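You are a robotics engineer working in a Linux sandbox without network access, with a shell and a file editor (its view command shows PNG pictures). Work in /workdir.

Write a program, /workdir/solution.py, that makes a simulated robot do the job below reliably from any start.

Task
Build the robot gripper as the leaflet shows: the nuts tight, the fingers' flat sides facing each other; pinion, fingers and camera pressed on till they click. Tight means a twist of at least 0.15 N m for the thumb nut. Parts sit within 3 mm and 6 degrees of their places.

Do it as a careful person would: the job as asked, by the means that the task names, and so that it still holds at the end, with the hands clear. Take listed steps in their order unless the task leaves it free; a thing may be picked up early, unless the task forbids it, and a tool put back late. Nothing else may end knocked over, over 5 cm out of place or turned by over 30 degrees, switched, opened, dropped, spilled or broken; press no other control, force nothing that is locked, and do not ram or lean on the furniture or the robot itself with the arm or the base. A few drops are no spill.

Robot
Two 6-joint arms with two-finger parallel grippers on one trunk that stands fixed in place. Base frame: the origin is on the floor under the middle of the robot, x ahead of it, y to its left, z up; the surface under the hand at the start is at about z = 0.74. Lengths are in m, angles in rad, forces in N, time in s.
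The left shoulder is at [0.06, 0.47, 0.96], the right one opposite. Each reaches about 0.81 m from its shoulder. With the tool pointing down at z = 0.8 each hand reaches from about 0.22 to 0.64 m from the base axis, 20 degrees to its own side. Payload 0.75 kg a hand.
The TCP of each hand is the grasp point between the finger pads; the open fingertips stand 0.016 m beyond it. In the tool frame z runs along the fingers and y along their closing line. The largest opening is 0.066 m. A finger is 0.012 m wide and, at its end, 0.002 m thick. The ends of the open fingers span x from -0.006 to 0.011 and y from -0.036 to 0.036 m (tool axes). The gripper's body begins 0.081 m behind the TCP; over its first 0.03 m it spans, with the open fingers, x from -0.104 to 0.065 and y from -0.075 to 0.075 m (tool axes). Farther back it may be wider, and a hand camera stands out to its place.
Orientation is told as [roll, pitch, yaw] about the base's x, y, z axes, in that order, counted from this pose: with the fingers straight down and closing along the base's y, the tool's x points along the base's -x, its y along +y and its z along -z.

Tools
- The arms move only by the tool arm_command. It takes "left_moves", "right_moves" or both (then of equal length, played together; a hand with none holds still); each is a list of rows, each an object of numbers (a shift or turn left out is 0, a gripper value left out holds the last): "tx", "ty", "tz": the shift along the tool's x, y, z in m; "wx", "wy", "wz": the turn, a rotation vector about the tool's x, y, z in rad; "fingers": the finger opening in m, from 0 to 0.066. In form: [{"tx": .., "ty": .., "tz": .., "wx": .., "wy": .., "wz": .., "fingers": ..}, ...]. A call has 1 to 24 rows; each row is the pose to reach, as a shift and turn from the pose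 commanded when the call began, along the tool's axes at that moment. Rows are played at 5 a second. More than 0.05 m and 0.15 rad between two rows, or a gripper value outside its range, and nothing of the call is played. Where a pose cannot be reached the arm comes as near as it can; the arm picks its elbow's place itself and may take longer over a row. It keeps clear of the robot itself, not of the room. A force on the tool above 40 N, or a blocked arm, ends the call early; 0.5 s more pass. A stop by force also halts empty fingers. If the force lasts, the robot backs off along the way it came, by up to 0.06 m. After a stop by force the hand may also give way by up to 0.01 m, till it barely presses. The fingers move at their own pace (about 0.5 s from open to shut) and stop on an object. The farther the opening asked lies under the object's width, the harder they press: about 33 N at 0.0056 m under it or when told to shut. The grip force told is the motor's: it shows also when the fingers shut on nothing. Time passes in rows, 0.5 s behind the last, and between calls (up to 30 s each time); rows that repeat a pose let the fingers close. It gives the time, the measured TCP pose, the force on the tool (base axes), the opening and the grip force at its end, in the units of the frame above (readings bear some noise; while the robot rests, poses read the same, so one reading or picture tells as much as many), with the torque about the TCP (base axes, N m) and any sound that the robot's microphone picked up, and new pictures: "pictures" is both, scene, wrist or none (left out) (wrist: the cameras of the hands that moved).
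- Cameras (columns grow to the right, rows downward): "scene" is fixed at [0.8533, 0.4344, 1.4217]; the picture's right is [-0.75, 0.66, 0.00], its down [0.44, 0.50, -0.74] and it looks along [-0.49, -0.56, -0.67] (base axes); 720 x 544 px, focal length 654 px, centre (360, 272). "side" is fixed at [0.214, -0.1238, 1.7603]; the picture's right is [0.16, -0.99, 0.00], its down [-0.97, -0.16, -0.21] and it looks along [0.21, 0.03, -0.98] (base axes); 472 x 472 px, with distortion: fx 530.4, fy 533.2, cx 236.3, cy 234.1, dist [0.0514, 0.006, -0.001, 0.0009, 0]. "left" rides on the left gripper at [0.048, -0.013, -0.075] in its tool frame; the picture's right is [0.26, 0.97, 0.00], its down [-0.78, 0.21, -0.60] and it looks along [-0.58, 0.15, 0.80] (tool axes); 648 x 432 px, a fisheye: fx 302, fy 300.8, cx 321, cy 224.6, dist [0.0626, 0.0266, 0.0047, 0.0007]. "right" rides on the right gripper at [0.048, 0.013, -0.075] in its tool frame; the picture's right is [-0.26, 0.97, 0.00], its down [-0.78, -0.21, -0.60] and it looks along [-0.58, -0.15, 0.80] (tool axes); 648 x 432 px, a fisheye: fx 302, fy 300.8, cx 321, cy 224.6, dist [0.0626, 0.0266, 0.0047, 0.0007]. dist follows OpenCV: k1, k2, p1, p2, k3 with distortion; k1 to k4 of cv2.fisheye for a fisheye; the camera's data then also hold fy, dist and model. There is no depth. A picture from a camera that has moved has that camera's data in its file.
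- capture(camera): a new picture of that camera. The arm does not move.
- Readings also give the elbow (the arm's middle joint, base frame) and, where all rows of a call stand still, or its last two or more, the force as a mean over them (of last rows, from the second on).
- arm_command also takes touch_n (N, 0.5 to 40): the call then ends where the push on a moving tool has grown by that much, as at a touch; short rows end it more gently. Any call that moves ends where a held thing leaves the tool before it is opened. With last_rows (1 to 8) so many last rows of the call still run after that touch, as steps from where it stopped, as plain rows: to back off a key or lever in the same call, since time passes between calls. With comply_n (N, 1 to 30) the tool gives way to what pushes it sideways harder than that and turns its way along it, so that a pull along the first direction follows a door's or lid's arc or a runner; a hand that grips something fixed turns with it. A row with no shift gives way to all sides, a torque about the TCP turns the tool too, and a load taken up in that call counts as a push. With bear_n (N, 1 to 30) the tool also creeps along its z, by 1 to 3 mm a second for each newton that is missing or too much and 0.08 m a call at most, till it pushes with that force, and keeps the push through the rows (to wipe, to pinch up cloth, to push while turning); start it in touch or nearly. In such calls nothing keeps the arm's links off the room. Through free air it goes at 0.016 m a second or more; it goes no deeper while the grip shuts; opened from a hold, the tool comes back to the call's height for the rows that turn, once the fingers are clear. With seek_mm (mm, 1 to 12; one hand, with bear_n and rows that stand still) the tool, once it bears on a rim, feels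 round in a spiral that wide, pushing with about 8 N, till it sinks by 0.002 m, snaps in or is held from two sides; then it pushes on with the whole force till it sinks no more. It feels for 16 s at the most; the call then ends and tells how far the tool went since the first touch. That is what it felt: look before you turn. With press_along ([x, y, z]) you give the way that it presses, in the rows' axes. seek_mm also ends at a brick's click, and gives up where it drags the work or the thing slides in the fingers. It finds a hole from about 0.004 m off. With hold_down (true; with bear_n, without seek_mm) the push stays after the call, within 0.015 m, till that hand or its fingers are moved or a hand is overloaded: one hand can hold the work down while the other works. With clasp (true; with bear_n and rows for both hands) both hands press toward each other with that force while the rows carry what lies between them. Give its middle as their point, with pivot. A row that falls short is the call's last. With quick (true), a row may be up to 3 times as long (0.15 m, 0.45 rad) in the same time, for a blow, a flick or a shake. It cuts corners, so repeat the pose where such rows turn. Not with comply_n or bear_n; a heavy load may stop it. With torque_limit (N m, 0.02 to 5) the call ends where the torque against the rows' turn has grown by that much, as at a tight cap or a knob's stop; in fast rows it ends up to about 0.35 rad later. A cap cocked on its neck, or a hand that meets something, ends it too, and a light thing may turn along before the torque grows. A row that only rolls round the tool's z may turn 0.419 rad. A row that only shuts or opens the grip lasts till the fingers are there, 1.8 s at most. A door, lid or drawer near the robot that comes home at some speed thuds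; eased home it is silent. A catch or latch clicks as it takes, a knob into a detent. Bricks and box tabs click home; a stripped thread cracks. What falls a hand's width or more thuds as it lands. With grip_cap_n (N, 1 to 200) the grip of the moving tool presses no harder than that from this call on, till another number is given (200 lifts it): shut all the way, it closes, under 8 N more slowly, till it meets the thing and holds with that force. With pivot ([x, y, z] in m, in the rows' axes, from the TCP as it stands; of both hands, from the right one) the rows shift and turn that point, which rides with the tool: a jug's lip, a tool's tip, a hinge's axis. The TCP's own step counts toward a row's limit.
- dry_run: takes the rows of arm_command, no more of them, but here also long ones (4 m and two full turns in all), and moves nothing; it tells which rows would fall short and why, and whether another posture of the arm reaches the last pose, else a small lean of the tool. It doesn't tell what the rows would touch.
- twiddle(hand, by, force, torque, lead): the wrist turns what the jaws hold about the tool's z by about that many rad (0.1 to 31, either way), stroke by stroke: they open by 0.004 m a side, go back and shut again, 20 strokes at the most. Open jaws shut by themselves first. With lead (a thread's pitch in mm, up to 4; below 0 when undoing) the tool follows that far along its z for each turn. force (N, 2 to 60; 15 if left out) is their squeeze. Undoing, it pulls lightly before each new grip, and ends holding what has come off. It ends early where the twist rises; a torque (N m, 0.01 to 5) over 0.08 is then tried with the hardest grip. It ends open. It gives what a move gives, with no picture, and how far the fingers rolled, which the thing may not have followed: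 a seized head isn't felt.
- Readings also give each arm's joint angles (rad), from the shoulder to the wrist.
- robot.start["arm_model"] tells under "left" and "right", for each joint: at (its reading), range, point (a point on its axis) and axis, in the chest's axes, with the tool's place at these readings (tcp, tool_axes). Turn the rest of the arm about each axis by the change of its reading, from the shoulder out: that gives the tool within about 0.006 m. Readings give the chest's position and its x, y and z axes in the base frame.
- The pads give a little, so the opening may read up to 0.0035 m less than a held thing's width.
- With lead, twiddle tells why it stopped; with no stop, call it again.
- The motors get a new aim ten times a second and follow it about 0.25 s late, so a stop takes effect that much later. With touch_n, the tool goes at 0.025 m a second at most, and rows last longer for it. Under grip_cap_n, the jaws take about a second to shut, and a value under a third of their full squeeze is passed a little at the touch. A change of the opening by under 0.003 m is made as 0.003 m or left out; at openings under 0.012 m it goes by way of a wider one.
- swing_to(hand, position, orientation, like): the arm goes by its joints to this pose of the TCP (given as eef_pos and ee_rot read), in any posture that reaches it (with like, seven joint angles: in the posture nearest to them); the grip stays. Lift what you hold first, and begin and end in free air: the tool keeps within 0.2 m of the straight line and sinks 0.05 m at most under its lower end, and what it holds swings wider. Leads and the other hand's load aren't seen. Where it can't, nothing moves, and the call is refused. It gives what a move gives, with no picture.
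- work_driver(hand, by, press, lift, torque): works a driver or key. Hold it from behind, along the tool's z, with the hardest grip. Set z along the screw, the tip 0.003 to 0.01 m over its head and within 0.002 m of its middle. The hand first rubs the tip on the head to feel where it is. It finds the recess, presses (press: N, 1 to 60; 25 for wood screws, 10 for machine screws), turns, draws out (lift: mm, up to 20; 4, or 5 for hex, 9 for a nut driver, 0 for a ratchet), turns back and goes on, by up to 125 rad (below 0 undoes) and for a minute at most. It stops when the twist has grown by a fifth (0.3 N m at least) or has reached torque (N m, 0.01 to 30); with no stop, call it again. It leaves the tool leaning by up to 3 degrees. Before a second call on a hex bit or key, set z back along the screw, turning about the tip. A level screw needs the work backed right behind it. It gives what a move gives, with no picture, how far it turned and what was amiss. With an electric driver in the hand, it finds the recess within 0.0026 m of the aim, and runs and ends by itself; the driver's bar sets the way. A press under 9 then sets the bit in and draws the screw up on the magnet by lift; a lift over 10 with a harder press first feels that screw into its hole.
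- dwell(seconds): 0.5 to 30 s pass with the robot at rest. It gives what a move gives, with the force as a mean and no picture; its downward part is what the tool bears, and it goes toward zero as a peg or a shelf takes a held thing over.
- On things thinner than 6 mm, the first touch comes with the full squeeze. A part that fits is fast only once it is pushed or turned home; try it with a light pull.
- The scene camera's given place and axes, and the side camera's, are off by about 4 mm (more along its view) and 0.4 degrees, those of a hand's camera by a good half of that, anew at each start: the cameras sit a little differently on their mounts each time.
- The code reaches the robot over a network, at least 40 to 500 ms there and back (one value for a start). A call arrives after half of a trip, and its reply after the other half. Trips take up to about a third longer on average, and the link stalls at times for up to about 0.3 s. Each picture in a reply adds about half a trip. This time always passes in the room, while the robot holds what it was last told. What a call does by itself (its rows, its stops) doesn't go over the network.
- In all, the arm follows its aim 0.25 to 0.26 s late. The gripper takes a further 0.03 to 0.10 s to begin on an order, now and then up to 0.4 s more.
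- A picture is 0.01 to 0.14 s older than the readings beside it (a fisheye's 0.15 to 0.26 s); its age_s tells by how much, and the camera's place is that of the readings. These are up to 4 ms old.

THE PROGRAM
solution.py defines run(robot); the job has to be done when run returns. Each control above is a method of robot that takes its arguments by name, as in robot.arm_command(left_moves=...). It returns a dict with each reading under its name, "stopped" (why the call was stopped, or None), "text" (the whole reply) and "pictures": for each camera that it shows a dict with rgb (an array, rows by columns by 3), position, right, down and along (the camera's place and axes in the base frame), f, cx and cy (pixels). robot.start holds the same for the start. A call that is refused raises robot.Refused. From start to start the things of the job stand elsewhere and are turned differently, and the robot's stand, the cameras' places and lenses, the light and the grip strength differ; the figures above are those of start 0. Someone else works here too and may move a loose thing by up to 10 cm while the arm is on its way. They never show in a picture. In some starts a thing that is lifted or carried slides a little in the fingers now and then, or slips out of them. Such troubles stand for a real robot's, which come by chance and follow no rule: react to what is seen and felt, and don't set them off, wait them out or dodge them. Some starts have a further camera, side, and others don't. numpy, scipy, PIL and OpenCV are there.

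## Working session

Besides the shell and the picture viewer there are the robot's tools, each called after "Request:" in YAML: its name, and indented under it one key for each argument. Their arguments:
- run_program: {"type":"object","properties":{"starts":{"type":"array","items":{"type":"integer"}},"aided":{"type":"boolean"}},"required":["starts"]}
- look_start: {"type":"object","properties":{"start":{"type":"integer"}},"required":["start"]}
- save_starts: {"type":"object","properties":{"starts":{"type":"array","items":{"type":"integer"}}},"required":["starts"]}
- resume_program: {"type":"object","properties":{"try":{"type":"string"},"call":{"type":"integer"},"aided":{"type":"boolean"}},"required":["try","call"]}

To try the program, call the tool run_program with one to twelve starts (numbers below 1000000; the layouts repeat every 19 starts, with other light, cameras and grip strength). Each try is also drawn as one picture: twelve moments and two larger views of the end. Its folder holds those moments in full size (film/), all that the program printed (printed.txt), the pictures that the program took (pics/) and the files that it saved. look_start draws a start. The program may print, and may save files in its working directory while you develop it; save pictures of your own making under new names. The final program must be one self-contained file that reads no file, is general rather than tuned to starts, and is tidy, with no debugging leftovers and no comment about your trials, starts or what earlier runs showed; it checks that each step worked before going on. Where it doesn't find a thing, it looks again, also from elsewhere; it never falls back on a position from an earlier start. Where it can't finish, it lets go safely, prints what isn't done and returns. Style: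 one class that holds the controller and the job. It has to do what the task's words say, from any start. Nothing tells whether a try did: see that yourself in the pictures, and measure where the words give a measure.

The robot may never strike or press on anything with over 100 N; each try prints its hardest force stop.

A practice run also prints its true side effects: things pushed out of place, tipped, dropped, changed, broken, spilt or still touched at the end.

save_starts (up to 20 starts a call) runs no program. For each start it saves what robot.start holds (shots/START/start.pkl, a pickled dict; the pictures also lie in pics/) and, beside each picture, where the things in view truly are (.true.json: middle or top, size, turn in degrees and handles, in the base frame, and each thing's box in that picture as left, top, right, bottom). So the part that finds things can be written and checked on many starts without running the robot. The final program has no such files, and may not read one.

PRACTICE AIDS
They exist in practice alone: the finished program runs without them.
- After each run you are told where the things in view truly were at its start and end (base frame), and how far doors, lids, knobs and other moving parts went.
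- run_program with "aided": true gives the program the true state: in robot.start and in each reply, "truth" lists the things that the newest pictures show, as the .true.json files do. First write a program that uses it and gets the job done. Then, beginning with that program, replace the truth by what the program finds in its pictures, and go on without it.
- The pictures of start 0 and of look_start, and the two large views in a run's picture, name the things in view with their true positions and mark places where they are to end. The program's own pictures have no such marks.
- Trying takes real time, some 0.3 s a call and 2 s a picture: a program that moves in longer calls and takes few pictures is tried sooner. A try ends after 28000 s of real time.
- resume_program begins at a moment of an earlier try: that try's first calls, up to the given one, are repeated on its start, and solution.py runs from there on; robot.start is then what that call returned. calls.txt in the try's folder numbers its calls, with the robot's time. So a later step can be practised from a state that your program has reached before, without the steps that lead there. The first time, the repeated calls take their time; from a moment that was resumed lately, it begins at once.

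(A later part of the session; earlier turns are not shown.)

```bash
cd /workdir; cat src/c_arm.py src/e_core.py
```

```text
from b_vision import *


# ---------------------------------------------------------------- the arm

UPPER_ARM, FOREARM, HAND = 0.30594, 0.3, 0.1998
FLANGE = np.array([[0, 0, 1], [0, 1, 0], [-1, 0, 0]], float)
DOWN = np.diag([-1.0, 1.0, -1.0])
WIDEST = 0.066
BENCH_EDGE = np.array([0.135, 0, -0.09])
PADS = np.array([2.5, 0, 12]) * MM
ARM_SAG, HAND_SAG = np.array([[0, 0.04, 0.032, 0, 0, 0], [0, 0.002, 0, 0.008, 0.0065, 0]])
FRICTION, LOAD_FRICTION = np.array([[0.0024, 0, 0.007, 0.003, 0.0033, 0.0027], [0, 0.029, 0, 0, 0, 0]])
STIFFNESS = np.array([50, 265, 227, 78, 40, 10.0])


def spins(axis, angles):
    """Rotation matrices about a coordinate axis for an array of angles."""
    i, j = (axis + 1) % 3, (axis + 2) % 3
    R = np.zeros(np.shape(angles) + (3, 3))
    R[..., axis, axis] = 1
    R[..., i, i] = R[..., j, j] = np.cos(angles)
    R[..., j, i] = np.sin(angles)
    R[..., i, j] = -R[..., j, i]
    return R


def forward(shoulder, q):
    """Tool poses for joint angles (..., 6)."""
    upper = spins(2, q[..., 0]) @ spins(1, q[..., 1])
    fore = upper @ spins(1, q[..., 2])
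    hand = fore @ spins(0, q[..., 3]) @ spins(1, q[..., 4]) @ spins(0, q[..., 5])
    M = np.zeros(q.shape[:-1] + (4, 4))
    M[..., :3, :3] = hand @ FLANGE
    M[..., :3, 3] = shoulder + UPPER_ARM * upper[..., 0] + FOREARM * fore[..., 0] + HAND * hand[..., 0]
    M[..., 3, 3] = 1
    return M


def backward(shoulder, M):
    """Joint angles for tool poses (..., 4, 4); beyond its reach the arm comes out straight."""
    w = M[..., :3, 3] - HAND * M[..., :3, 2] - shoulder
    d = np.linalg.norm(w, axis=-1)
    waist = np.arctan2(w[..., 1], w[..., 0])
    elbow = np.arccos(np.clip((d * d - UPPER_ARM ** 2 - FOREARM ** 2) / (2 * UPPER_ARM * FOREARM), -1, 1))
    lift = -np.arcsin(w[..., 2] / d) - np.arctan2(FOREARM * np.sin(elbow), UPPER_ARM + FOREARM * np.cos(elbow))
    W = spins(1, -lift - elbow) @ spins(2, -waist) @ M[..., :3, :3] @ FLANGE.T
    return np.stack([waist, lift, elbow, np.arctan2(W[..., 1, 0], -W[..., 2, 0]),
                     np.arccos(np.clip(W[..., 0, 0], -1, 1)), np.arctan2(W[..., 0, 1], W[..., 0, 2])], -1)


def jacobian(shoulder, q, point):
    """Shift of a point that rides with the tool, and the tool's turn, per radian of each joint."""
    M = forward(shoulder, q + np.vstack([np.zeros(6), 1e-6 * np.eye(6)]))
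    D = (M[1:] @ inverse(M[0]) - np.eye(4)) * 1e6
    return np.vstack([(D @ np.r_[point, 1])[:, :3].T, D[:, 2, 1], D[:, 0, 2], D[:, 1, 0]])


def leads(arm, q):
    """How far the commands have to lead the joints in a posture: against the arm's weight, and against friction."""
    J = jacobian(arm.shoulder, q, move(forward(arm.shoulder, q), (0, 0, -HAND)))
    hand = np.cross(J[3:].T, forward(arm.shoulder, q)[:3, 2])[:, 2]
    return ARM_SAG * J[2] + HAND_SAG * hand, FRICTION + LOAD_FRICTION * np.abs(J[2] + 0.1 * hand)


def strain(arm, q):
    """A cost of postures that grows toward the arm's limits and is infinite beyond them."""
    elbow, bend, rolls = q[..., 2], q[..., 4], np.abs(q - arm.zero)[..., [3, 5]]
    allowed = ((elbow > 0.3) & (elbow < 2.6) & (bend > 0.2) & (bend < 2.0) & (rolls[..., 0] < 2.0)
               & (rolls[..., 1] < 2.92) & (np.abs(q[..., 0]) < 1.6) & (q[..., 1] - arm.zero[1] < -0.17))
    cost = sum(np.maximum(0, excess) ** 2 for excess in (
        (0.7 - elbow) * 2.5, (0.55 - elbow) * 7, (0.6 - bend) * 2.5, rolls[..., 1] - 2.5))
    return np.where(allowed, cost, np.inf)


def read_pose(reply, name):
    return pose(Rotation.from_euler('xyz', reply[name + '_ee_rot']).as_matrix() @ DOWN, reply[name + '_eef_pos'])


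JAW = make_shape([(outline(-21, 20, 5.4, 24, -38), outline(-1.7, 7.8, 0, 2, 16.3)),
                  (outline(-26, 28, 6.6, 27, -47), outline(-21, 21.5, 5.4, 26, -38)),
                  (outline(-29, 26, 7.5, 28, -60), outline(-26, 28, 6.6, 27, -47)),
                  block(-30, 20, 7.5, 28, -81, -60)], step=2)
PALM = make_shape([block(-32, 32, -75, 75, -130, -81), block(30, 65, -35, 35, -130, -78),
                   (outline(-112, -30, -26, 26, -130), outline(-104, -30, -26, 26, -92)),
                   block(-28, 28, -30, 30, -225, -130)], step=8)
JAW_EDGES = (np.array([[(-2.05, 0.11, 16.6), (-23.08, 5.89, -42.53)], [(-1.23, -0.04, 17.3), (5.06, 0.12, 17.64)],
                       [(7.77, 2.14, 18.47), (16.78, 19.98, -24.94)], [(2.03, 2.06, -0.98), (8.7, 5.53, -35.36)],
                       [(8.68, 6.01, -40.6), (14.56, 7.1, -47.03)], [(-5.43, 7.29, -54.61), (12.2, 7.73, -54.46)],
                       [(0.2, 2.4, -4.48), (-15.78, 6.73, -49.56)]]) + (0.15, 0, -1.15)) * MM


def jaw_poses(opening):
    return [pose(np.diag([1.0, s, 1.0]), [0, s * opening / 2, 0]) for s in (1, -1)]


def fit_mount(views, told):
    """The hand camera's pose in the tool's axes, from the edges of the open fingers in its pictures."""
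    along = np.linspace(0, 1, 14)[:, None, None]
    line = (JAW_EDGES[:, 0] * (1 - along) + JAW_EDGES[:, 1] * along).transpose(1, 0, 2).reshape(-1, 3)
    way = np.repeat(unit(JAW_EDGES[:, 1] - JAW_EDGES[:, 0]), 14, 0)
    points = np.vstack([move(N, line) for N in jaw_poses(WIDEST)])
    tangents = np.vstack([way @ N[:3, :3].T for N in jaw_poses(WIDEST)])
    edge, prior = np.arange(len(points)) // 14, np.diag(1 / np.repeat([0.003, 0.003], 3) ** 2)
    best = None
    for guess in itertools.product((0, 0.004, -0.004), repeat=3):
        x = np.r_[guess, 0, 0, 0]
        for sigma in (10, 7, 5, 4, 3, 2, 1.5, 1, 1):
            back = inverse(told @ twist(x))
            P, known, pull, support = move(back, points), prior.copy(), -prior @ x, 0
            for view in views:
                px, normal, gain = edge_lines(view, P, tangents @ back[:3, :3].T)
                offset, weight = edge_offsets(view, px, normal, edge, sigma)
                weight = (weight ** (4 if sigma > 3 else 1)) * in_picture(view, P)[1] / (1 + (offset / (0.6 * sigma)) ** 2)
                J = -np.hstack([gain, np.cross(P, gain)])
                known += J.T @ (J * weight[:, None]) / len(views)
                pull += J.T @ (weight * offset) / len(views)
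                support += weight.mean() / len(views)
            x = x + np.linalg.solve(known, pull)
        if best is None or support > best.support:
            best = Rec(pose=told @ twist(x), known=known, support=support)
    return best
from d_kit import *


class Trouble(Exception):
    """A step did not work out and has to be taken again."""


class Core:

    def __init__(self, robot):
        self.robot = robot
        self.kit = make_kit()
        self.base_shape, self.base_red = base_shape()
        self.fixtures = fixture_shapes()
        self.base = None
        self.parts = []
        self.sounds, self.trouble = '', None
        self.decoys = []
        self.rng = np.random.default_rng(0)
        self.steps = steps_of_leaflet()
        start, self.arms = robot.start, []
        for name, side in (('right', -1), ('left', 1)):
            read = read_pose(start, name)
            self.arms.append(Rec(
                name=name, side=side, aim=read, anchored=False, zero=np.zeros(6), load=None, parked=False, gain=np.ones(3, np.float32),
                shoulder=np.add(start['chest position'], start['arm_model'][name]['point'][1]),
                mount=inverse(read) @ place_of(start['pictures'][name]), lens=lens_of(start['pictures'][name]),
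                picture_size=np.shape(start['pictures'][name]['rgb'])[:2]))
        self.take_readings(start)

    # ------------------------------------------------------------ moving

    def take_readings(self, reply):
        self.reply = reply
        for arm in self.arms:
            arm.read = read_pose(reply, arm.name)
            arm.q = backward(arm.shoulder, arm.read) + arm.zero
            arm.tool = forward(arm.shoulder, arm.q)
            arm.opening = reply[arm.name + '_opening']
            arm.force = np.array(reply[arm.name + '_ft_force'])

    def anchor(self, arm):
        """Tell the arm to rest where it is; after that its commanded pose is known exactly."""
        aim = forward(arm.shoulder, arm.q - arm.zero + leads(arm, arm.q)[0])
        angles = Rotation.from_matrix(aim[:3, :3] @ DOWN.T).as_euler('xyz')
        try:
            self.take_readings(self.robot.swing_to(hand=arm.name, position=aim[:3, 3].tolist(), orientation=angles.tolist(),
                                                   like=self.reply[arm.name + '_joint angles']))
            arm.anchored = not self.reply['stopped']
        except self.robot.Refused:
            arm.anchored = False
        arm.aim = aim if arm.anchored else arm.read
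        self.note('anchor', arm)

    def lag(self, arm):
        """How far each joint's command lies ahead of the joint."""
        return backward(arm.shoulder, arm.aim) + arm.zero - arm.q

    def send(self, arm, aims, fingers=None, **options):
        """Command these joint angles, one a row; gives the reason if the robot stopped short."""
        aims = np.array(aims) - arm.zero
        aims[:, 2] = np.maximum(aims[:, 2], 0.15)
        poses = [arm.aim]
        for M in forward(arm.shoulder, aims):
            last, step = poses[-1], twist_of(inverse(poses[-1]) @ M)
            n = int(max(np.linalg.norm(step[:3]) / 0.048, np.linalg.norm(step[3:]) / 0.145)) + 1
            poses += [last @ twist(step * i / n) for i in range(1, n)] + [M]
        del poses[0]
        while poses:
            back = inverse(arm.aim)
            chunk = list(itertools.takewhile(lambda M: angle_of(back @ M) < 3, poses[:24]))
            del poses[:len(chunk)]
            rows = [dict(zip(('tx', 'ty', 'tz', 'wx', 'wy', 'wz'), map(float, twist_of(back @ M)))) for M in chunk]
            if fingers is not None:
                rows[0]['fingers'] = float(np.clip(fingers, 0, WIDEST))
            wanted = {key: value for key, value in options.items() if not poses or key != 'pictures'}
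            self.take_readings(self.robot.arm_command(**{arm.name + '_moves': rows}, **wanted))
            self.sounds += self.reply['text']
            arm.aim = chunk[-1]
            stopped = self.reply['stopped'] or ('a row fell short' if 'short by' in self.reply['text'] else None)
            if stopped:
                self.anchor(arm)
            if arm.load and arm.opening < 0.3 * arm.load.width:
                self.lose_load(arm)
            if stopped:
                return stopped
        return None

    def lose_load(self, arm):
        name, arm.load = arm.load.kind.name, None
        raise Trouble(f'the {name} slipped out of the fingers')

    def drive(self, arm, aims, **options):
        """Command joint angles on a move that should run to its end."""
        stopped = self.send(arm, aims, **options)
        if stopped:
            raise Trouble(f'the {arm.name} arm was stopped: {stopped}')

    def aims_along(self, arm, path, rest=0):
        """The commands that take the joints through a path, leading each by what friction and sag hold it back."""
        q, (sag, friction), aims = arm.q, leads(arm, arm.q), []
        drag = np.clip(self.lag(arm) - sag, -friction, friction)
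        for goal in path:
            sag, friction = leads(arm, goal)
            drag = drag + (friction * np.sign(goal - q) - drag) * np.minimum(1, np.abs(goal - q) / 0.002)
            aims.append(goal + sag + drag)
            q = goal
        return aims + aims[-1:] * rest

    def follow(self, arm, path, rest=0, **options):
        self.drive(arm, self.aims_along(arm, path, rest), **options)

    def relax(self, arm, **options):
        """Take all push off the hand."""
        self.drive(arm, [arm.q + leads(arm, arm.q)[0]] * 2, **options)

    def straight(self, arm, start, goal, pace):
        """Joint angles along a straight line of the tool, at most pace metres apart."""
        way, spin = goal[:3, 3] - start[:3, 3], turn_vector(goal[:3, :3] @ start[:3, :3].T)
        n = max(2, int(max(np.linalg.norm(way), np.linalg.norm(spin) * 0.2) / pace) + 1)
        poses = [pose(turn(spin * s) @ start[:3, :3], start[:3, 3] + way * s) for s in np.arange(1, n + 1) / n]
        return list(backward(arm.shoulder, np.array(poses)))

    def glide(self, arm, goal, pace=0.008, **options):
        self.follow(arm, self.straight(arm, arm.tool, goal, pace), **options)

    def work_fingers(self, arm, opening, **options):
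        """Open or shut the fingers while the arm stays as it is commanded."""
        self.drive(arm, [arm.q + self.lag(arm)], fingers=opening, **options)

    def raised(self, arm, tool, height):
        """A tool pose lifted by a height, and drawn in as far as the arm's reach asks."""
        wrist = tool[:3, 3] - HAND * tool[:3, 2] - arm.shoulder
        reach = max(np.linalg.norm(wrist), 0.598)
        out = min(np.hypot(*wrist[:2]), np.sqrt(reach ** 2 - (wrist[2] + height) ** 2))
        return shift(np.r_[unit(wrist[:2]) * out - wrist[:2], height]) @ tool

    def sweep(self, arm, a, b):
        """Joint angles on a gently starting and ending move between two postures."""
        share = np.linspace(0, 1, 41)
        poses = forward(arm.shoulder, a + (b - a) * share[:, None])
        steps = [max(np.linalg.norm(B[:3, 3] - A[:3, 3]) / 0.04, angle_of(A[:3, :3].T @ B[:3, :3]) / 0.135)
                 for A, B in zip(poses, poses[1:])]
        length = np.r_[0, np.cumsum(steps) + 1e-9 * np.arange(1, 41)]
        n = int(length[-1]) + 3
        paces = np.minimum(1, 0.4 * np.minimum(np.arange(1, n + 1), np.arange(n, 0, -1)))
        return [a + (b - a) * s for s in np.interp(np.cumsum(paces) / paces.sum() * length[-1], length, share)]

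    def travel(self, arm, goal, fingers=None, rest=0, **options):
        """Bring the tool to a pose by the lowest way that clears everything."""
        if not arm.parked:
            self.make_room(arm)
        if not arm.anchored:
            self.anchor(arm)
        things, opening = self.obstacles(), arm.opening if fingers is None else fingers
        ends = [self.clearance(arm, M, opening, things) for M in (arm.tool, goal)]
        for height in (0, 0.015, 0.03, 0.05, 0.07, 0.1, 0.13, 0.17):
            level = min(arm.tool[2, 3], goal[2, 3]) + height
            above = [self.raised(arm, M, max(level - M[2, 3], min(height, 0.03) * (gap < 0.012)))
                     for M, gap in zip((arm.tool, goal), ends)]
            middle = self.sweep(arm, *backward(arm.shoulder, np.array(above)))
            checked = np.vstack([middle, (np.array(middle[1:]) + middle[:-1]) / 2])
            if all(self.clearance(arm, M, opening, things) > 0.011 for M in forward(arm.shoulder, checked)):
                break
        rise, sink = [self.straight(arm, A, B, 0.02) if abs(A[2, 3] - B[2, 3]) > MM else []
                      for A, B in ((arm.tool, above[0]), (above[1], goal))]
        self.follow(arm, rise + middle + sink, rest, fingers=fingers, **options)

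    def make_room(self, arm):
        """Park the other arm at its own side."""
        for other in self.arms:
            if other is not arm and not other.parked:
                self.park(other)

    def park(self, arm):
        arm.parked = True
        self.travel(arm, pose(DOWN, arm.shoulder + (0.26, -0.04 * arm.side, 0.02)))

    def use(self, arm):
        self.make_room(arm)
        arm.parked = False
        return arm

    # ------------------------------------------------------------ what is in the way

    def obstacles(self, without=None):
        things = [(part.kind.shape, part.pose) for part in self.parts if part is not without]
        fixed = (self.base_shape, self.fixtures.rails, self.fixtures.socket, self.fixtures.pegs)
        return things + [(shape, self.base) for shape in fixed if self.base is not None]

    def floor_under(self, points):
        """The height of the mat, or beside it of the table, under points."""
        if self.base is None:
            return np.full(np.shape(points)[:-1], MAT_TOP)
        local = (np.asarray(points)[..., :2] - self.base[:2, 3]) @ self.base[:2, :2]
        on_mat = ((local > MAT_LOW) & (local < MAT_HIGH)).all(-1)
        return self.base[2, 3] - MAT_THICKNESS * ~on_mat

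    def room_above_table(self, points):
        """How far points stay from the table, from the robot's own bench and from the leaflet."""
        bench = (points - self.arms[0].shoulder - BENCH_EDGE)[..., ::2].max(-1)
        room = np.minimum(points[..., 2] - self.floor_under(points), bench)
        if self.base is not None:
            room = np.minimum(room, before_leaflet(move(inverse(self.base), points)))
        return room.min(-1)

    def clearance(self, arm, tool, opening, things, loaded=True, dip=0):
        """The least distance of the hand, and of what it holds, from the table and from these things."""
        bodies = [(JAW, tool @ N) for N in jaw_poses(opening)] + [(PALM, tool)]
        if loaded and arm.load:
            bodies.append((arm.load.kind.shape, tool @ arm.load.hold))
        least = min(0.02, *(self.room_above_table(move(M, shape.corners)) + dip for shape, M in bodies))
        spheres = np.array([[*move(B, b.middle), b.radius] for b, B in things]).reshape(-1, 4)
        for a, A in bodies:
            middles = (spheres[:, :3] - A[:3, 3]) @ A[:3, :3]
            apart = np.linalg.norm(middles - np.clip(middles, a.low, a.high), axis=1) - spheres[:, 3]
            for k in np.flatnonzero(apart < least):
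                least = min(least, distance_between(a, A, *things[k], max(least, MM)))
        return least

    # ------------------------------------------------------------ looking

    def hand_view(self, arm, picture=None):
        """The hand camera's picture, with its true place, its colours balanced and the fingers masked."""
        view = make_view(picture or self.reply['pictures'][arm.name])
        view.arm, view.read, view.opening = arm, arm.read, arm.opening
        self.settle_view(view)
        self.balance(view, arm.gain)
        arm.gain = view.gain
        return view

    def settle_view(self, view):
        arm = view.arm
        view.tool = forward(arm.shoulder, backward(arm.shoulder, view.read) + arm.zero)
        view.camera = view.tool @ arm.mount
        view.covers = [(JAW, inverse(arm.mount) @ N, 0.7 * MM) for N in jaw_poses(view.opening)]

    def balance(self, view, fallback):
        """Scale the colours so that the mat has its usual one."""
        view.gain = fallback
        if self.base is not None:
            grid = np.stack([*np.meshgrid(*np.linspace(MAT_LOW, MAT_HIGH, 50).T), np.zeros((50, 50))], -1)
            rgb, free = self.pixels_at(view, move(self.base, grid))
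            rgb = rgb[free & (rgb.min(-1) > 50) & (rgb[..., 2] > 1.03 * rgb[..., 0]) & (rgb[..., 2] < 2 * rgb[..., 0])]
            if len(rgb) > 30:
                view.gain = MAT_COLOUR / np.median(rgb, axis=0)

    def pixels_at(self, view, grid):
        """The picture's colours at a grid of points, and which of them are in sight."""
        points = move(inverse(view.camera), grid)
        px, free = in_picture(view, points)
        for shape, N, margin in view.covers:
            back = inverse(N)
            free[free] = ~blocked(shape, back[:3, 3], move(back, points[free]), -2 * margin)
        return sample(view.image, px), free

    def look_from(self, arm, tool, **options):
        self.travel(self.use(arm), tool, rest=1, pictures='wrist', **options)
        return self.hand_view(arm)

    def look_again(self, arm):
        self.work_fingers(arm, None, pictures='wrist')
        return self.hand_view(arm)

    def viewpoints(self, arm, target, distance, ray, leans=(0, 0.2, 0.4, 0.6), sways=(0,)):
        """Reachable tool poses whose camera sees a target along a ray of the tool's axes, with their costs."""
        out = unit((target - arm.shoulder) * (1, 1, 0))
        poses, costs = [], []
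        for lean, sway, yaw in itertools.product(leans, sways, np.arange(24) * np.pi / 12):
            R = turn(np.cross(out, UP) * lean + out * sway) @ rot_z(yaw) @ DOWN
            poses.append(pose(R, target - R @ (unit(ray) * distance + arm.mount[:3, 3])))
            costs.append(lean ** 2 + sway ** 2 + 4 * max(0, (R @ unit(ray))[2] + 0.75))
        q = backward(arm.shoulder, np.array(poses))
        costs = costs + strain(arm, q) + 0.1 * np.abs(q - arm.q)[:, 5]
        return [(costs[i], poses[i]) for i in np.argsort(costs) if np.isfinite(costs[i])]

    def is_roomy(self, arm, tool, gap=0.015):
        return self.clearance(arm, tool, WIDEST, self.obstacles()) > gap

    # ------------------------------------------------------------ the base and the arms' true geometry

    def red_spots(self, view):
        """Places on the table, largest first, where a picture shows enough red to be the base."""
        xs, ys = np.arange(0.2, 0.66, 0.002), np.arange(-0.45, 0.45, 0.002)
        grid = np.stack([*np.meshgrid(xs, ys), np.full((len(ys), len(xs)), MAT_TOP + 0.008)], -1)
        rgb, free = self.pixels_at(view, grid)
        mask = cv2.morphologyEx(((likeness(rgb, 'red') > 0.5) & free).astype(np.uint8), cv2.MORPH_OPEN, np.ones((3, 3)))
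        count, _, stats, middles = cv2.connectedComponentsWithStats(mask)
        spots = [(stats[i, 4], np.array([xs[0] + 0.002 * middles[i, 0], ys[0] + 0.002 * middles[i, 1], MAT_TOP]))
                 for i in range(1, count) if stats[i, 4] > 700]
        return [spot for _, spot in sorted(spots, key=lambda item: -item[0])]

    def base_candidates(self):
        """Where the base may be: by the fixed cameras first, then by the hands' from several places."""
        for arm in self.arms:
            self.park(arm)
        for camera in ('scene', 'side'):
            if camera in self.robot.start['pictures']:
                yield from self.red_spots(make_view(self.robot.capture(camera=camera)['pictures'][camera]))[:2]
        for arm, y in itertools.product(self.arms, (0.1, 0.25)):
            yield from self.red_spots(self.look_from(arm, pose(DOWN, (0.42, y * arm.side, 0.95))))[:2]

    def sight_base(self, view, guess, slack):
        """The base's pose as one picture shows it, searched within some slack of a guess."""
        starts = [guess]
        if slack:
            half = 1.15 * self.base_red.radius
            patch = make_patch(view, view.camera, move(guess, self.base_red.middle), half + slack, int(80 * (1 + slack / half)))
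            turns = [guess @ pose(rot_z(a)) for a in np.linspace(-7, 7, 13) * slack]
            starts = [shift(way) @ M for _, M, way in match_outlines(patch, 'red', self.base_red, turns, 80)[:2]]
        sights, spread, fits = [(view, view.camera)], np.repeat([0.003 + slack / 3, 0.01 + slack * 2], 3), []
        for M in starts:
            if slack:
                M = fit([(self.base_red, np.eye(4))], M, sights, spread, (10, 8, 6, 6, 4, 3), 'red').pose
            fits.append(fit([(self.base_shape, np.eye(4))], M, sights, spread, (3, 2, 2, 1.5, 1, 1)))
        return max(fits, key=lambda found: found.support)

    def calibrate(self):
        """Find the base, and from views of it the zeros of both arms' joints and the places of their cameras."""
        sightings = []
        for spot in self.base_candidates():
            self.base = shift(spot)
            arms = sorted(self.arms, key=lambda arm: np.linalg.norm(arm.shoulder - spot))
            if all(self.calibrate_arm(arm, sightings) for arm in arms):
                return
            self.base, sightings = None, []
        raise Trouble('the base was not found')

    def calibrate_arm(self, arm, sightings):
        views, taken = [], []
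        for attempt in range(11):
            first = not any(s.arm is arm for s in sightings)
            target = move(self.base, (-0.008, 0, 0.015))
            choices = self.viewpoints(arm, target, 0.26 if first else 0.21, (-0.2, 0, 1), sways=(0, -0.35, 0.35))
            for i, (cost, M) in enumerate(choices):
                novelty = min([np.abs(backward(arm.shoulder, M) - q)[3:] @ (1, 1, 0.6) for q in taken], default=0)
                choices[i] = (cost - 2 * min(novelty, 1.0), M)
            tool = next(M for _, M in sorted(choices, key=lambda item: item[0])
                        if self.is_roomy(arm, M, 0.019) and M[2, 3] > MAT_TOP + 0.11)
            views.append(self.look_from(arm, tool, fingers=WIDEST))
            taken.append(arm.q)
            if attempt in (0, 2, 5):
                arm.by_fingers = fit_mount(views, inverse(arm.read) @ place_of(self.reply['pictures'][arm.name]))
                arm.mount = arm.by_fingers.pose
                self.settle_view(views[-1])
            found = self.sight_base(views[-1], self.base, 0.06 if first else 0.015)
            self.note('base', views[-1], found)
            if found.support > 0.35 and found.count > 400:
                sightings.append(Rec(arm=arm, q=arm.q - arm.zero, base=inverse(views[-1].camera) @ found.pose))
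                self.solve_geometry(sightings)
            elif attempt >= 2 and first:
                return False
            if sum(s.arm is arm for s in sightings) >= 7:
                break
        return True

    def solve_geometry(self, sightings):
        arms = [arm for arm in self.arms if any(s.arm is arm for s in sightings)]
        origin = self.base[:2, 3].copy()

        def unpack(x):
            base = pose(rot_z(x[3]), np.r_[origin + x[:2], MAT_TOP + x[2]])
            return base, [(arm, x[4 + 12 * k:10 + 12 * k], x[10 + 12 * k:16 + 12 * k]) for k, arm in enumerate(arms)]

        def misfit(x):
            base, unknowns = unpack(x)
            errors = [x[:4] / (0.02, 0.02, 0.001, 0.05)]
            for arm, zero, mount in unknowns:
                own = [s for s in sightings if s.arm is arm]
                D = inverse(base) @ forward(arm.shoulder, np.array([s.q for s in own]) + zero) @ (
                    arm.by_fingers.pose @ twist(mount)) @ np.array([s.base for s in own])
                errors += [D[:, :3, 3].ravel() / 0.0004, Rotation.from_matrix(D[:, :3, :3]).as_rotvec().ravel() / 0.002,
                           zero / (0.02, 0.01, 0.01, 0.05, 0.05, 0.05), np.linalg.cholesky(arm.by_fingers.known).T @ mount]
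            return np.concatenate(errors)

        x = np.concatenate([np.zeros(4)] + [np.r_[arm.zero, np.zeros(6)] for arm in arms])
        x = least_squares(misfit, least_squares(misfit, x, x_scale=0.01).x, loss='soft_l1', f_scale=2, x_scale=0.01).x
        self.base, unknowns = unpack(x)
        for arm, zero, mount in unknowns:
            arm.zero, arm.mount = zero, arm.by_fingers.pose @ twist(mount)
        self.take_readings(self.reply)
        self.note('geometry', x, misfit(x))

    def note(self, *what):
        pass
```

```bash
cd /workdir; cat src/g_plan.py src/h_hand.py
```

```text
from f_find import *


class Planner(Finder):

    # ------------------------------------------------------------ choosing grips

    def fits(self, kind, M, grip, width, things, gap):
        """Whether the hand has room to hold a part at M by a grip and to come and go, opened by a gap each side."""
        tool, opening = M @ grip, min(WIDEST, width + 2 * gap)
        return all(self.clearance(None, tool @ shift((0, 0, -back)), opening, things, False, kind.dip) > least
                   for back, least in ((0, 0.25 * gap), (0.02, 1.5 * MM)))

    def grip_costs(self, kind, M, floor, rise=0.02, final=False):
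        """For each arm, the cost of each grip on a part at M that has to rise by some height or, if final, to be fitted."""
        grips = grips_of(kind)
        tools = M @ grips.poses
        rows = tools[:, 2]
        jaws = rows[:, :3] @ (JAW.corners * (1, 0, 1)).T - np.abs(rows[:, 1:2]) * (JAW.corners[:, 1] + grips.widths[:, None] / 2 + 0.004)
        lowest = rows[:, 3] + np.minimum(jaws.min(1) - MM, (rows[:, :3] @ PALM.corners.T).min(1) - 0.006)
        chosen = (lowest > floor - kind.dip) & (grips.costs < (1 if final else np.inf))
        tilt, skew = np.arccos(np.clip(-rows[chosen, 2], -1, 1)), rows[chosen, 1]
        costs = np.full((2, len(tools)), np.inf, np.float32)
        for cost, arm in zip(costs, self.arms):
            low, high = (strain(arm, backward(arm.shoulder, shift(UP * height) @ tools[chosen])) for height in (0, rise))
            cost[chosen] = np.maximum(low, high) + 0.8 * tilt ** 2 + 6 * np.maximum(0, tilt - 0.7) ** 2 + 3 * skew ** 2
            if final:
                cost[chosen] += 3 * low + kind.upright * tilt ** 2 + 15 * np.maximum(0, tilt - 0.5) ** 2 + 20 * skew ** 2
        return costs

    def free_spots(self, part):
        """Roomy places on the mat where a part can be put down: for either arm and for both."""
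        xs, ys = np.arange(MAT_LOW[0] + 0.02, MAT_HIGH[0] - 0.02, 0.01), np.arange(MAT_LOW[1] + 0.02, MAT_HIGH[1] - 0.01, 0.01)
        local = np.stack([*np.meshgrid(xs, ys), np.zeros((len(ys), len(xs)))], -1).reshape(-1, 3)
        spots, room = move(self.base, local), 0.02 + np.minimum(local[:, :2] - MAT_LOW, MAT_HIGH - local[:, :2]).min(1)
        for shape, M in self.known_things(part):
            points = move(M, shape.points[::5])
            apart = np.linalg.norm(spots[:, None, :2] - points[:, :2], axis=-1)
            room = np.minimum(room, (apart + 0.02 * (shape is self.fixtures.flat) - 0.02 * (shape is self.base_shape)).min(1))
        room = np.minimum(room - part.kind.shape.radius, 0.045)
        far = np.array([np.linalg.norm((spots - arm.shoulder)[:, :2], axis=1) for arm in self.arms])
        chosen = []
        for awkward in (*np.abs(far - 0.42), np.maximum(0, far.max(0) - 0.5), np.maximum(0, far.max(0) - 0.5)):
            merit = room - 0.1 * awkward - sum(np.linalg.norm(spots - spot, axis=1) < 0.06 for spot in chosen)
            chosen.append(spots[np.argmax(merit)])
        return chosen

    def first_grips(self, part, things, slants):
        """For each arm and grip on a loose part, the least cost and the slant for it: a turn of the hand about the upright."""
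        kind, grips, costs = part.kind, grips_of(part.kind), []
        points = (part.pose @ grips.poses @ np.r_[PADS, 1])[:, :3]
        for slant in slants:
            poses, extra = np.tile(pose(rot_z(slant)), (len(points), 1, 1)), SLANT_WIDTH * abs(slant)
            poses[:, :3, 3] = points - points @ rot_z(slant).T
            poses, near = poses @ part.pose, things + [(kind.hull, part.pose)] * bool(slant)
            costs.append(self.grip_costs(kind, poses, self.base[2, 3] - MAT_THICKNESS) + 3 * abs(slant))
            for g in np.flatnonzero(np.isfinite(costs[-1].min(0))):
                if not self.fits(kind, poses[g], grips.poses[g], grips.widths[g] + extra, near, 0.004):
                    costs[-1][:, g] = np.inf
        least = np.min(costs, axis=0)
        for arm, g in part.shunned:
            least[int(arm is self.arms[1])] += 0.7 * np.exp(-(np.abs(grips.poses - grips.poses[g]).max((1, 2)) / 0.3) ** 2)
        return least, np.take(slants, np.argmin(costs, axis=0))

    def plan(self, part, step, at_once=True):
        """The next move of a part toward a step's place: arm, grip, and where to put it, if need be on the mat first.

        Where no grip is in reach the hand comes at a slant, and the part turns as the fingers close."""
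        kind, grips, things, verdicts = part.kind, grips_of(part.kind), self.obstacles(part), {}
        floor = self.base[2, 3]

        def roomy(M, g, gap):
            key = (np.round(M @ grips.poses[g], 4) + 0.0).tobytes()
            if key not in verdicts:
                verdicts[key] = self.fits(kind, M, grips.poses[g], grips.widths[g], things, gap)
            return verdicts[key]

        start, slants = self.first_grips(part, things, [0])
        if start.min() > 2.5:
            start, slants = self.first_grips(part, things, [0, 0.2, -0.2, 0.35, -0.35, 0.5, -0.5])
        places = list(shift(UP * kind.drop) @ self.base @ step.place @ kind.alike)
        coming = [self.grip_costs(kind, M, floor, step.depth + 0.01, True) for M in places]
        for M, costs in zip(places, coming):
            costs[:, [g for g in np.flatnonzero(np.isfinite(costs.min(0))) if not roomy(M, g, 0.001)]] = np.inf
        going, goals, barred = list(coming), len(places), np.where((slants == 0) & at_once, 0, np.inf)
        if (start + barred + np.min(coming, axis=0) + grips.costs).min() > REGRIP:
            for spot, R in itertools.product(self.free_spots(part), postures(kind, kind.stands, 12)):
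                places.append(laid(kind.shape, R, spot[:2], floor))
                coming.append(self.grip_costs(kind, tipped(kind, places[-1], grips.poses), floor))
                going.append(self.grip_costs(kind, places[-1], floor))
        coming, going, final = np.array(coming), np.array(going), np.arange(len(places)) < goals
        for _ in range(300):
            to_go = np.where(final, 0, np.inf).astype(np.float32)
            for _ in range(4):
                holding = (coming + to_go[:, None, None]).min(0) + grips.costs
                to_go = np.where(final, 0, (going + holding).min((1, 2)) + REGRIP).astype(np.float32)
            onward = coming + to_go[:, None, None]
            onward[:goals] += barred
            total = start + onward.min(0) + grips.costs
            if not np.isfinite(total.min()):
                break
            k, g = np.unravel_index(np.argmin(total), total.shape)
            i = np.argmin(onward[:, k, g])
            place = places[i] if final[i] else tipped(kind, places[i], grips.poses[[g]])[0]
            checks = [] if final[i] else [(coming, place, g), (going, places[i], np.argmin((going[i] + holding).min(0)))]
            crowded = [(costs, h) for costs, M, h in checks if not roomy(M, h, 0.004)]
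            if not crowded:
                self.note('plan', total.min())
                return Rec(arm=self.arms[k], index=g, grip=grips.poses[g], slant=slants[k, g], width=grips.widths[g],
                           place=place, rest=places[i], final=final[i])
            for costs, h in crowded:
                costs[i][:, (np.abs(grips.poses - grips.poses[h]) < (0.14, 0.14, 0.14, 0.003)).all((1, 2))] = np.inf
        return None

    def gets_hemmed_in(self, part, step):
        """Whether the parts to be fitted before a step would bar most of the good grips on a loose part."""
        kind, grips = part.kind, grips_of(part.kind)
        coming = [(self.kit[other.name].shape, self.base @ other.place) for other in self.steps[:step.number] if not other.part]
        if not coming or np.linalg.norm((part.pose - self.base)[:3, 3]) > 0.25:
            return False
        costs = self.grip_costs(kind, part.pose, self.base[2, 3] - MAT_THICKNESS).min(0) + grips.costs
        good = []
        for g in np.argsort(costs)[:np.isfinite(costs).sum()]:
            if len(good) == 30 or good and costs[g] > costs[good[0]] + 0.7:
                break
            if self.fits(kind, part.pose, grips.poses[g], grips.widths[g], [(self.base_shape, self.base)], 0.004):
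                good.append(g)
        return 4 * sum(self.clearance(None, part.pose @ grips.poses[g], min(WIDEST, grips.widths[g] + 0.016), coming, False, 0.02)
                       > 0.006 for g in good) <= len(good)
from g_plan import *


class Handler(Planner):

    # ------------------------------------------------------------ taking and putting down

    def come_down(self, arm, tool):
        """Move in along the fingers to a pose, and anew with a correction if the hand ends too far off."""
        goal = tool
        for attempt in range(3):
            if attempt:
                self.glide(arm, goal @ shift((0, 0, -0.025)), rest=1)
            near = goal @ shift((0, 0, -0.007))
            self.follow(arm, self.straight(arm, arm.tool, near, 0.012) + self.straight(arm, near, goal, 0.0025))
            error = move(arm.tool, PADS) - move(tool, PADS)
            self.note('down', arm, tool)
            if not 2 * MM < np.linalg.norm(error) < 7 * MM:
                break
            goal = shift(-0.5 * error) @ goal
        return np.linalg.norm(error) < 4 * MM

    def grasp(self, part, plan):
        """Check the part from just above, close on it, lift it and see how it sits in the fingers."""
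        arm, kind, things = self.use(plan.arm), part.kind, self.obstacles(part)
        grip = nudged(plan.grip, np.r_[0, 0, 0, part.pose[2, :3] * plan.slant], move(plan.grip, PADS))
        width = plan.width + SLANT_WIDTH * abs(plan.slant)
        gap = next((gap for gap in (0.012, 0.008) if self.fits(kind, part.pose, grip, width, things, gap)), 0.004)
        view = self.look_from(arm, part.pose @ grip @ shift((0, 0, -0.035)), fingers=min(WIDEST, width + 2 * gap))
        seen = self.refit(view, kind, part.pose, (0.003, 0.003, 0.001, 0.03, 0.03, 0.001 if kind.round else 0.08), things)
        self.note('hover', view, seen, part)
        part.shunned.append((arm, plan.index))
        if seen.score < 0.45:
            raise Trouble(f'the {kind.name} is not where it was seen')
        part.pose = seen.pose
        if not self.come_down(arm, part.pose @ grip):
            raise Trouble(f'the hand met something beside the {kind.name}')
        self.work_fingers(arm, 0)
        self.note('shut', arm, part.pose @ grip, plan)
        if not plan.width - 0.0055 < arm.opening < width + 0.001:
            raise Trouble(f'the fingers did not close on the {kind.name} as they should')
        lay = inverse(arm.tool) @ part.pose
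        point, spin = move(lay @ plan.grip, PADS), turn_vector(turn_onto((lay @ plan.grip)[:3, 1], Y))
        holds = [nudged(lay, np.r_[0, -point[1], 0, spin * share], point) for share in (1, 0.5, 0)]
        arm.load = Rec(kind=kind, part=part, hold=holds[0], grip=plan.grip, width=plan.width, support=0.65, job=None)
        self.parts = [other for other in self.parts if other is not part]
        self.glide(arm, self.raised(arm, arm.tool, 0.035), rest=1, pictures='wrist')
        self.check_hold(arm, self.hand_view(arm), holds[1:] if np.linalg.norm(spin) > 0.1 else [])

    def check_hold(self, arm, view, guesses=()):
        """Measure how the part sits in the fingers; it may have slid or turned between them."""
        load, shape = arm.load, arm.load.kind.shape
        others = [(other, inverse(view.tool) @ M) for other, M in self.obstacles()]
        bodies, sights, spread = [(shape, np.eye(4))], [(view, arm.mount)], (0.002, 0.0003, 0.001, 0.01, 0.03, 0.01)
        fits = [fit(bodies, guess, sights, spread, (4, 3, 2, 1.5, 1, 1), None, others) for guess in [load.hold, *guesses]]
        if max(item.support for item in fits) < 0.8 * load.support:
            for x, z, a in itertools.product((0, -0.003, 0.003), (0, -0.004, 0.004), (0, -0.12, 0.12, -0.3, 0.3)):
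                guess = nudged(load.hold, np.array([x, 0, z, 0, a, 0]), PADS)
                fits.append(fit(bodies, guess, sights, np.multiply(spread, 2), (7, 5, 3, 2, 1.5, 1, 1), None, others))
        found = max(fits, key=lambda item: item.support + 0.03 * (item is fits[0]) - 0.3 * angle_of(inverse(load.hold) @ item.pose)
                    + 0.4 * contrast(view, arm.mount, shape, item.pose, load.kind.colour).inside)
        self.note('hold', view, arm, found)
        load.hold, load.support = found.pose, found.support
        if found.support < 0.25 or angle_of(load.hold @ load.grip) > 0.6:
            raise Trouble(f'the {load.kind.name} sits badly in the fingers')

    def put_down(self, arm, place):
        """Set the held part on the mat and leave it."""
        load = arm.load
        self.travel(arm, shift((0, 0, 0.015)) @ place @ inverse(load.hold), rest=1, pictures='wrist')
        if load.support > 0.25:
            self.check_hold(arm, self.hand_view(arm))
        self.glide(arm, shift((0, 0, -MM)) @ place @ inverse(load.hold), 0.003)
        self.let_go(arm, 0.004)

    def stow(self, arm):
        """Put the held part on a free spot of the mat, as nearly as it is held as it can rest."""
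        load, kind, things, options = arm.load, arm.load.kind, self.obstacles(), []
        R = (arm.tool @ load.hold)[:3, :3]
        up = R @ kind.ups[np.argmax(kind.ups @ R[2])]
        for spot, a, rise in itertools.product(self.free_spots(load.part), np.arange(24) * np.pi / 12, (0, 0.004, 0.012)):
            place = laid(kind.shape, rot_z(a) @ turn_onto(up, UP) @ R, spot[:2], self.base[2, 3] + rise)
            tool = place @ inverse(load.hold)
            options.append((min(strain(arm, backward(arm.shoulder, tool)), 99) + 300 * rise, place, tool))
        options.sort(key=lambda option: option[0])
        load.support = 0
        self.put_down(arm, next((place for _, place, tool in options if self.clearance(
            arm, tool, min(WIDEST, arm.opening + 0.01), things, False) > 0), options[0][1]))

    def let_go(self, arm, gap):
        load, opening = arm.load, max(arm.opening, arm.load.width)
        load.part.pose, arm.load = arm.tool @ load.hold, None
        self.parts.append(load.part)
        self.work_fingers(arm, min(WIDEST, opening + 2 * gap))
        self.glide(arm, arm.tool @ shift((0, 0, -0.03)))

    def pick_part(self, step):
        """A loose part for a step, just seen from near by."""
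        kind = self.kit[step.name]
        for surveys in range(4):
            loose = [part for part in self.parts if part.kind is kind and not part.step]
            if loose and (surveys or not self.lacking(kind) and any(part.failures < 3 for part in loose)):
                part = min(loose, key=lambda part: part.failures + np.linalg.norm((part.pose - self.base @ step.place)[:3, 3]))
                if self.inspect(part):
                    return part
                self.decoys.append((kind, move(part.pose, kind.shape.middle)))
            self.survey()
        raise Trouble(f'no {kind.name} was found')

    def carry(self, part, plan):
        """Take a part up and, unless the plan is to fit it, put it down on its new spot."""
        self.note('move', part, plan)
        self.grasp(part, plan)
        if not plan.final:
            self.put_down(plan.arm, plan.place)
            part.pose, part.shunned = plan.rest, []

    def fetch(self, step):
        """Bring a part into a hand that can fit it; gives that arm and the part's goal in the base's axes."""
        part = self.pick_part(step)
        part.failures += 1
        for _ in range(6):
            plan = self.plan(part, step)
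            if plan is None and not self.clear_round(part):
                part.failures += 2
                raise Trouble(f'no grip takes the {step.name} to its place')
            if plan:
                self.carry(part, plan)
                if plan.final:
                    return plan.arm, inverse(self.base) @ shift(-UP * part.kind.drop) @ plan.place
            if not self.inspect(part):
                break
        raise Trouble(f'the {step.name} could not be brought to hand')

    def last_step_for(self, part):
        return [step for step in self.steps if step.name == part.kind.name][-1]

    def put_aside(self, part):
        """Move a loose part to a free spot of the mat; tells whether a hand could get at it."""
        part.failures += 1
        if not self.inspect(part):
            self.survey()
            raise Trouble(f'the {part.kind.name} is not where it was seen')
        plan = self.plan(part, self.last_step_for(part), False)
        if plan:
            self.carry(part, plan)
            part.handy, part.failures = True, 0
        return bool(plan)

    def clear_round(self, part):
        """Move the nearest loose neighbour of a part away; tells whether there was one."""
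        gaps = [(distance_between(part.kind.shape, part.pose, other.kind.shape, other.pose, 0.05), k)
                for k, other in enumerate(self.parts) if other is not part and not other.step]
        return any(self.put_aside(other) for other in [self.parts[k] for gap, k in sorted(gaps) if gap < 0.05])

    def bring_forward(self):
        """Move loose parts from behind the base to the front while the hands can still get at them."""
        for part in [part for part in self.parts if not part.step and not part.handy and part.failures < 3]:
            part.handy = not self.gets_hemmed_in(part, self.last_step_for(part)) or self.put_aside(part)
```

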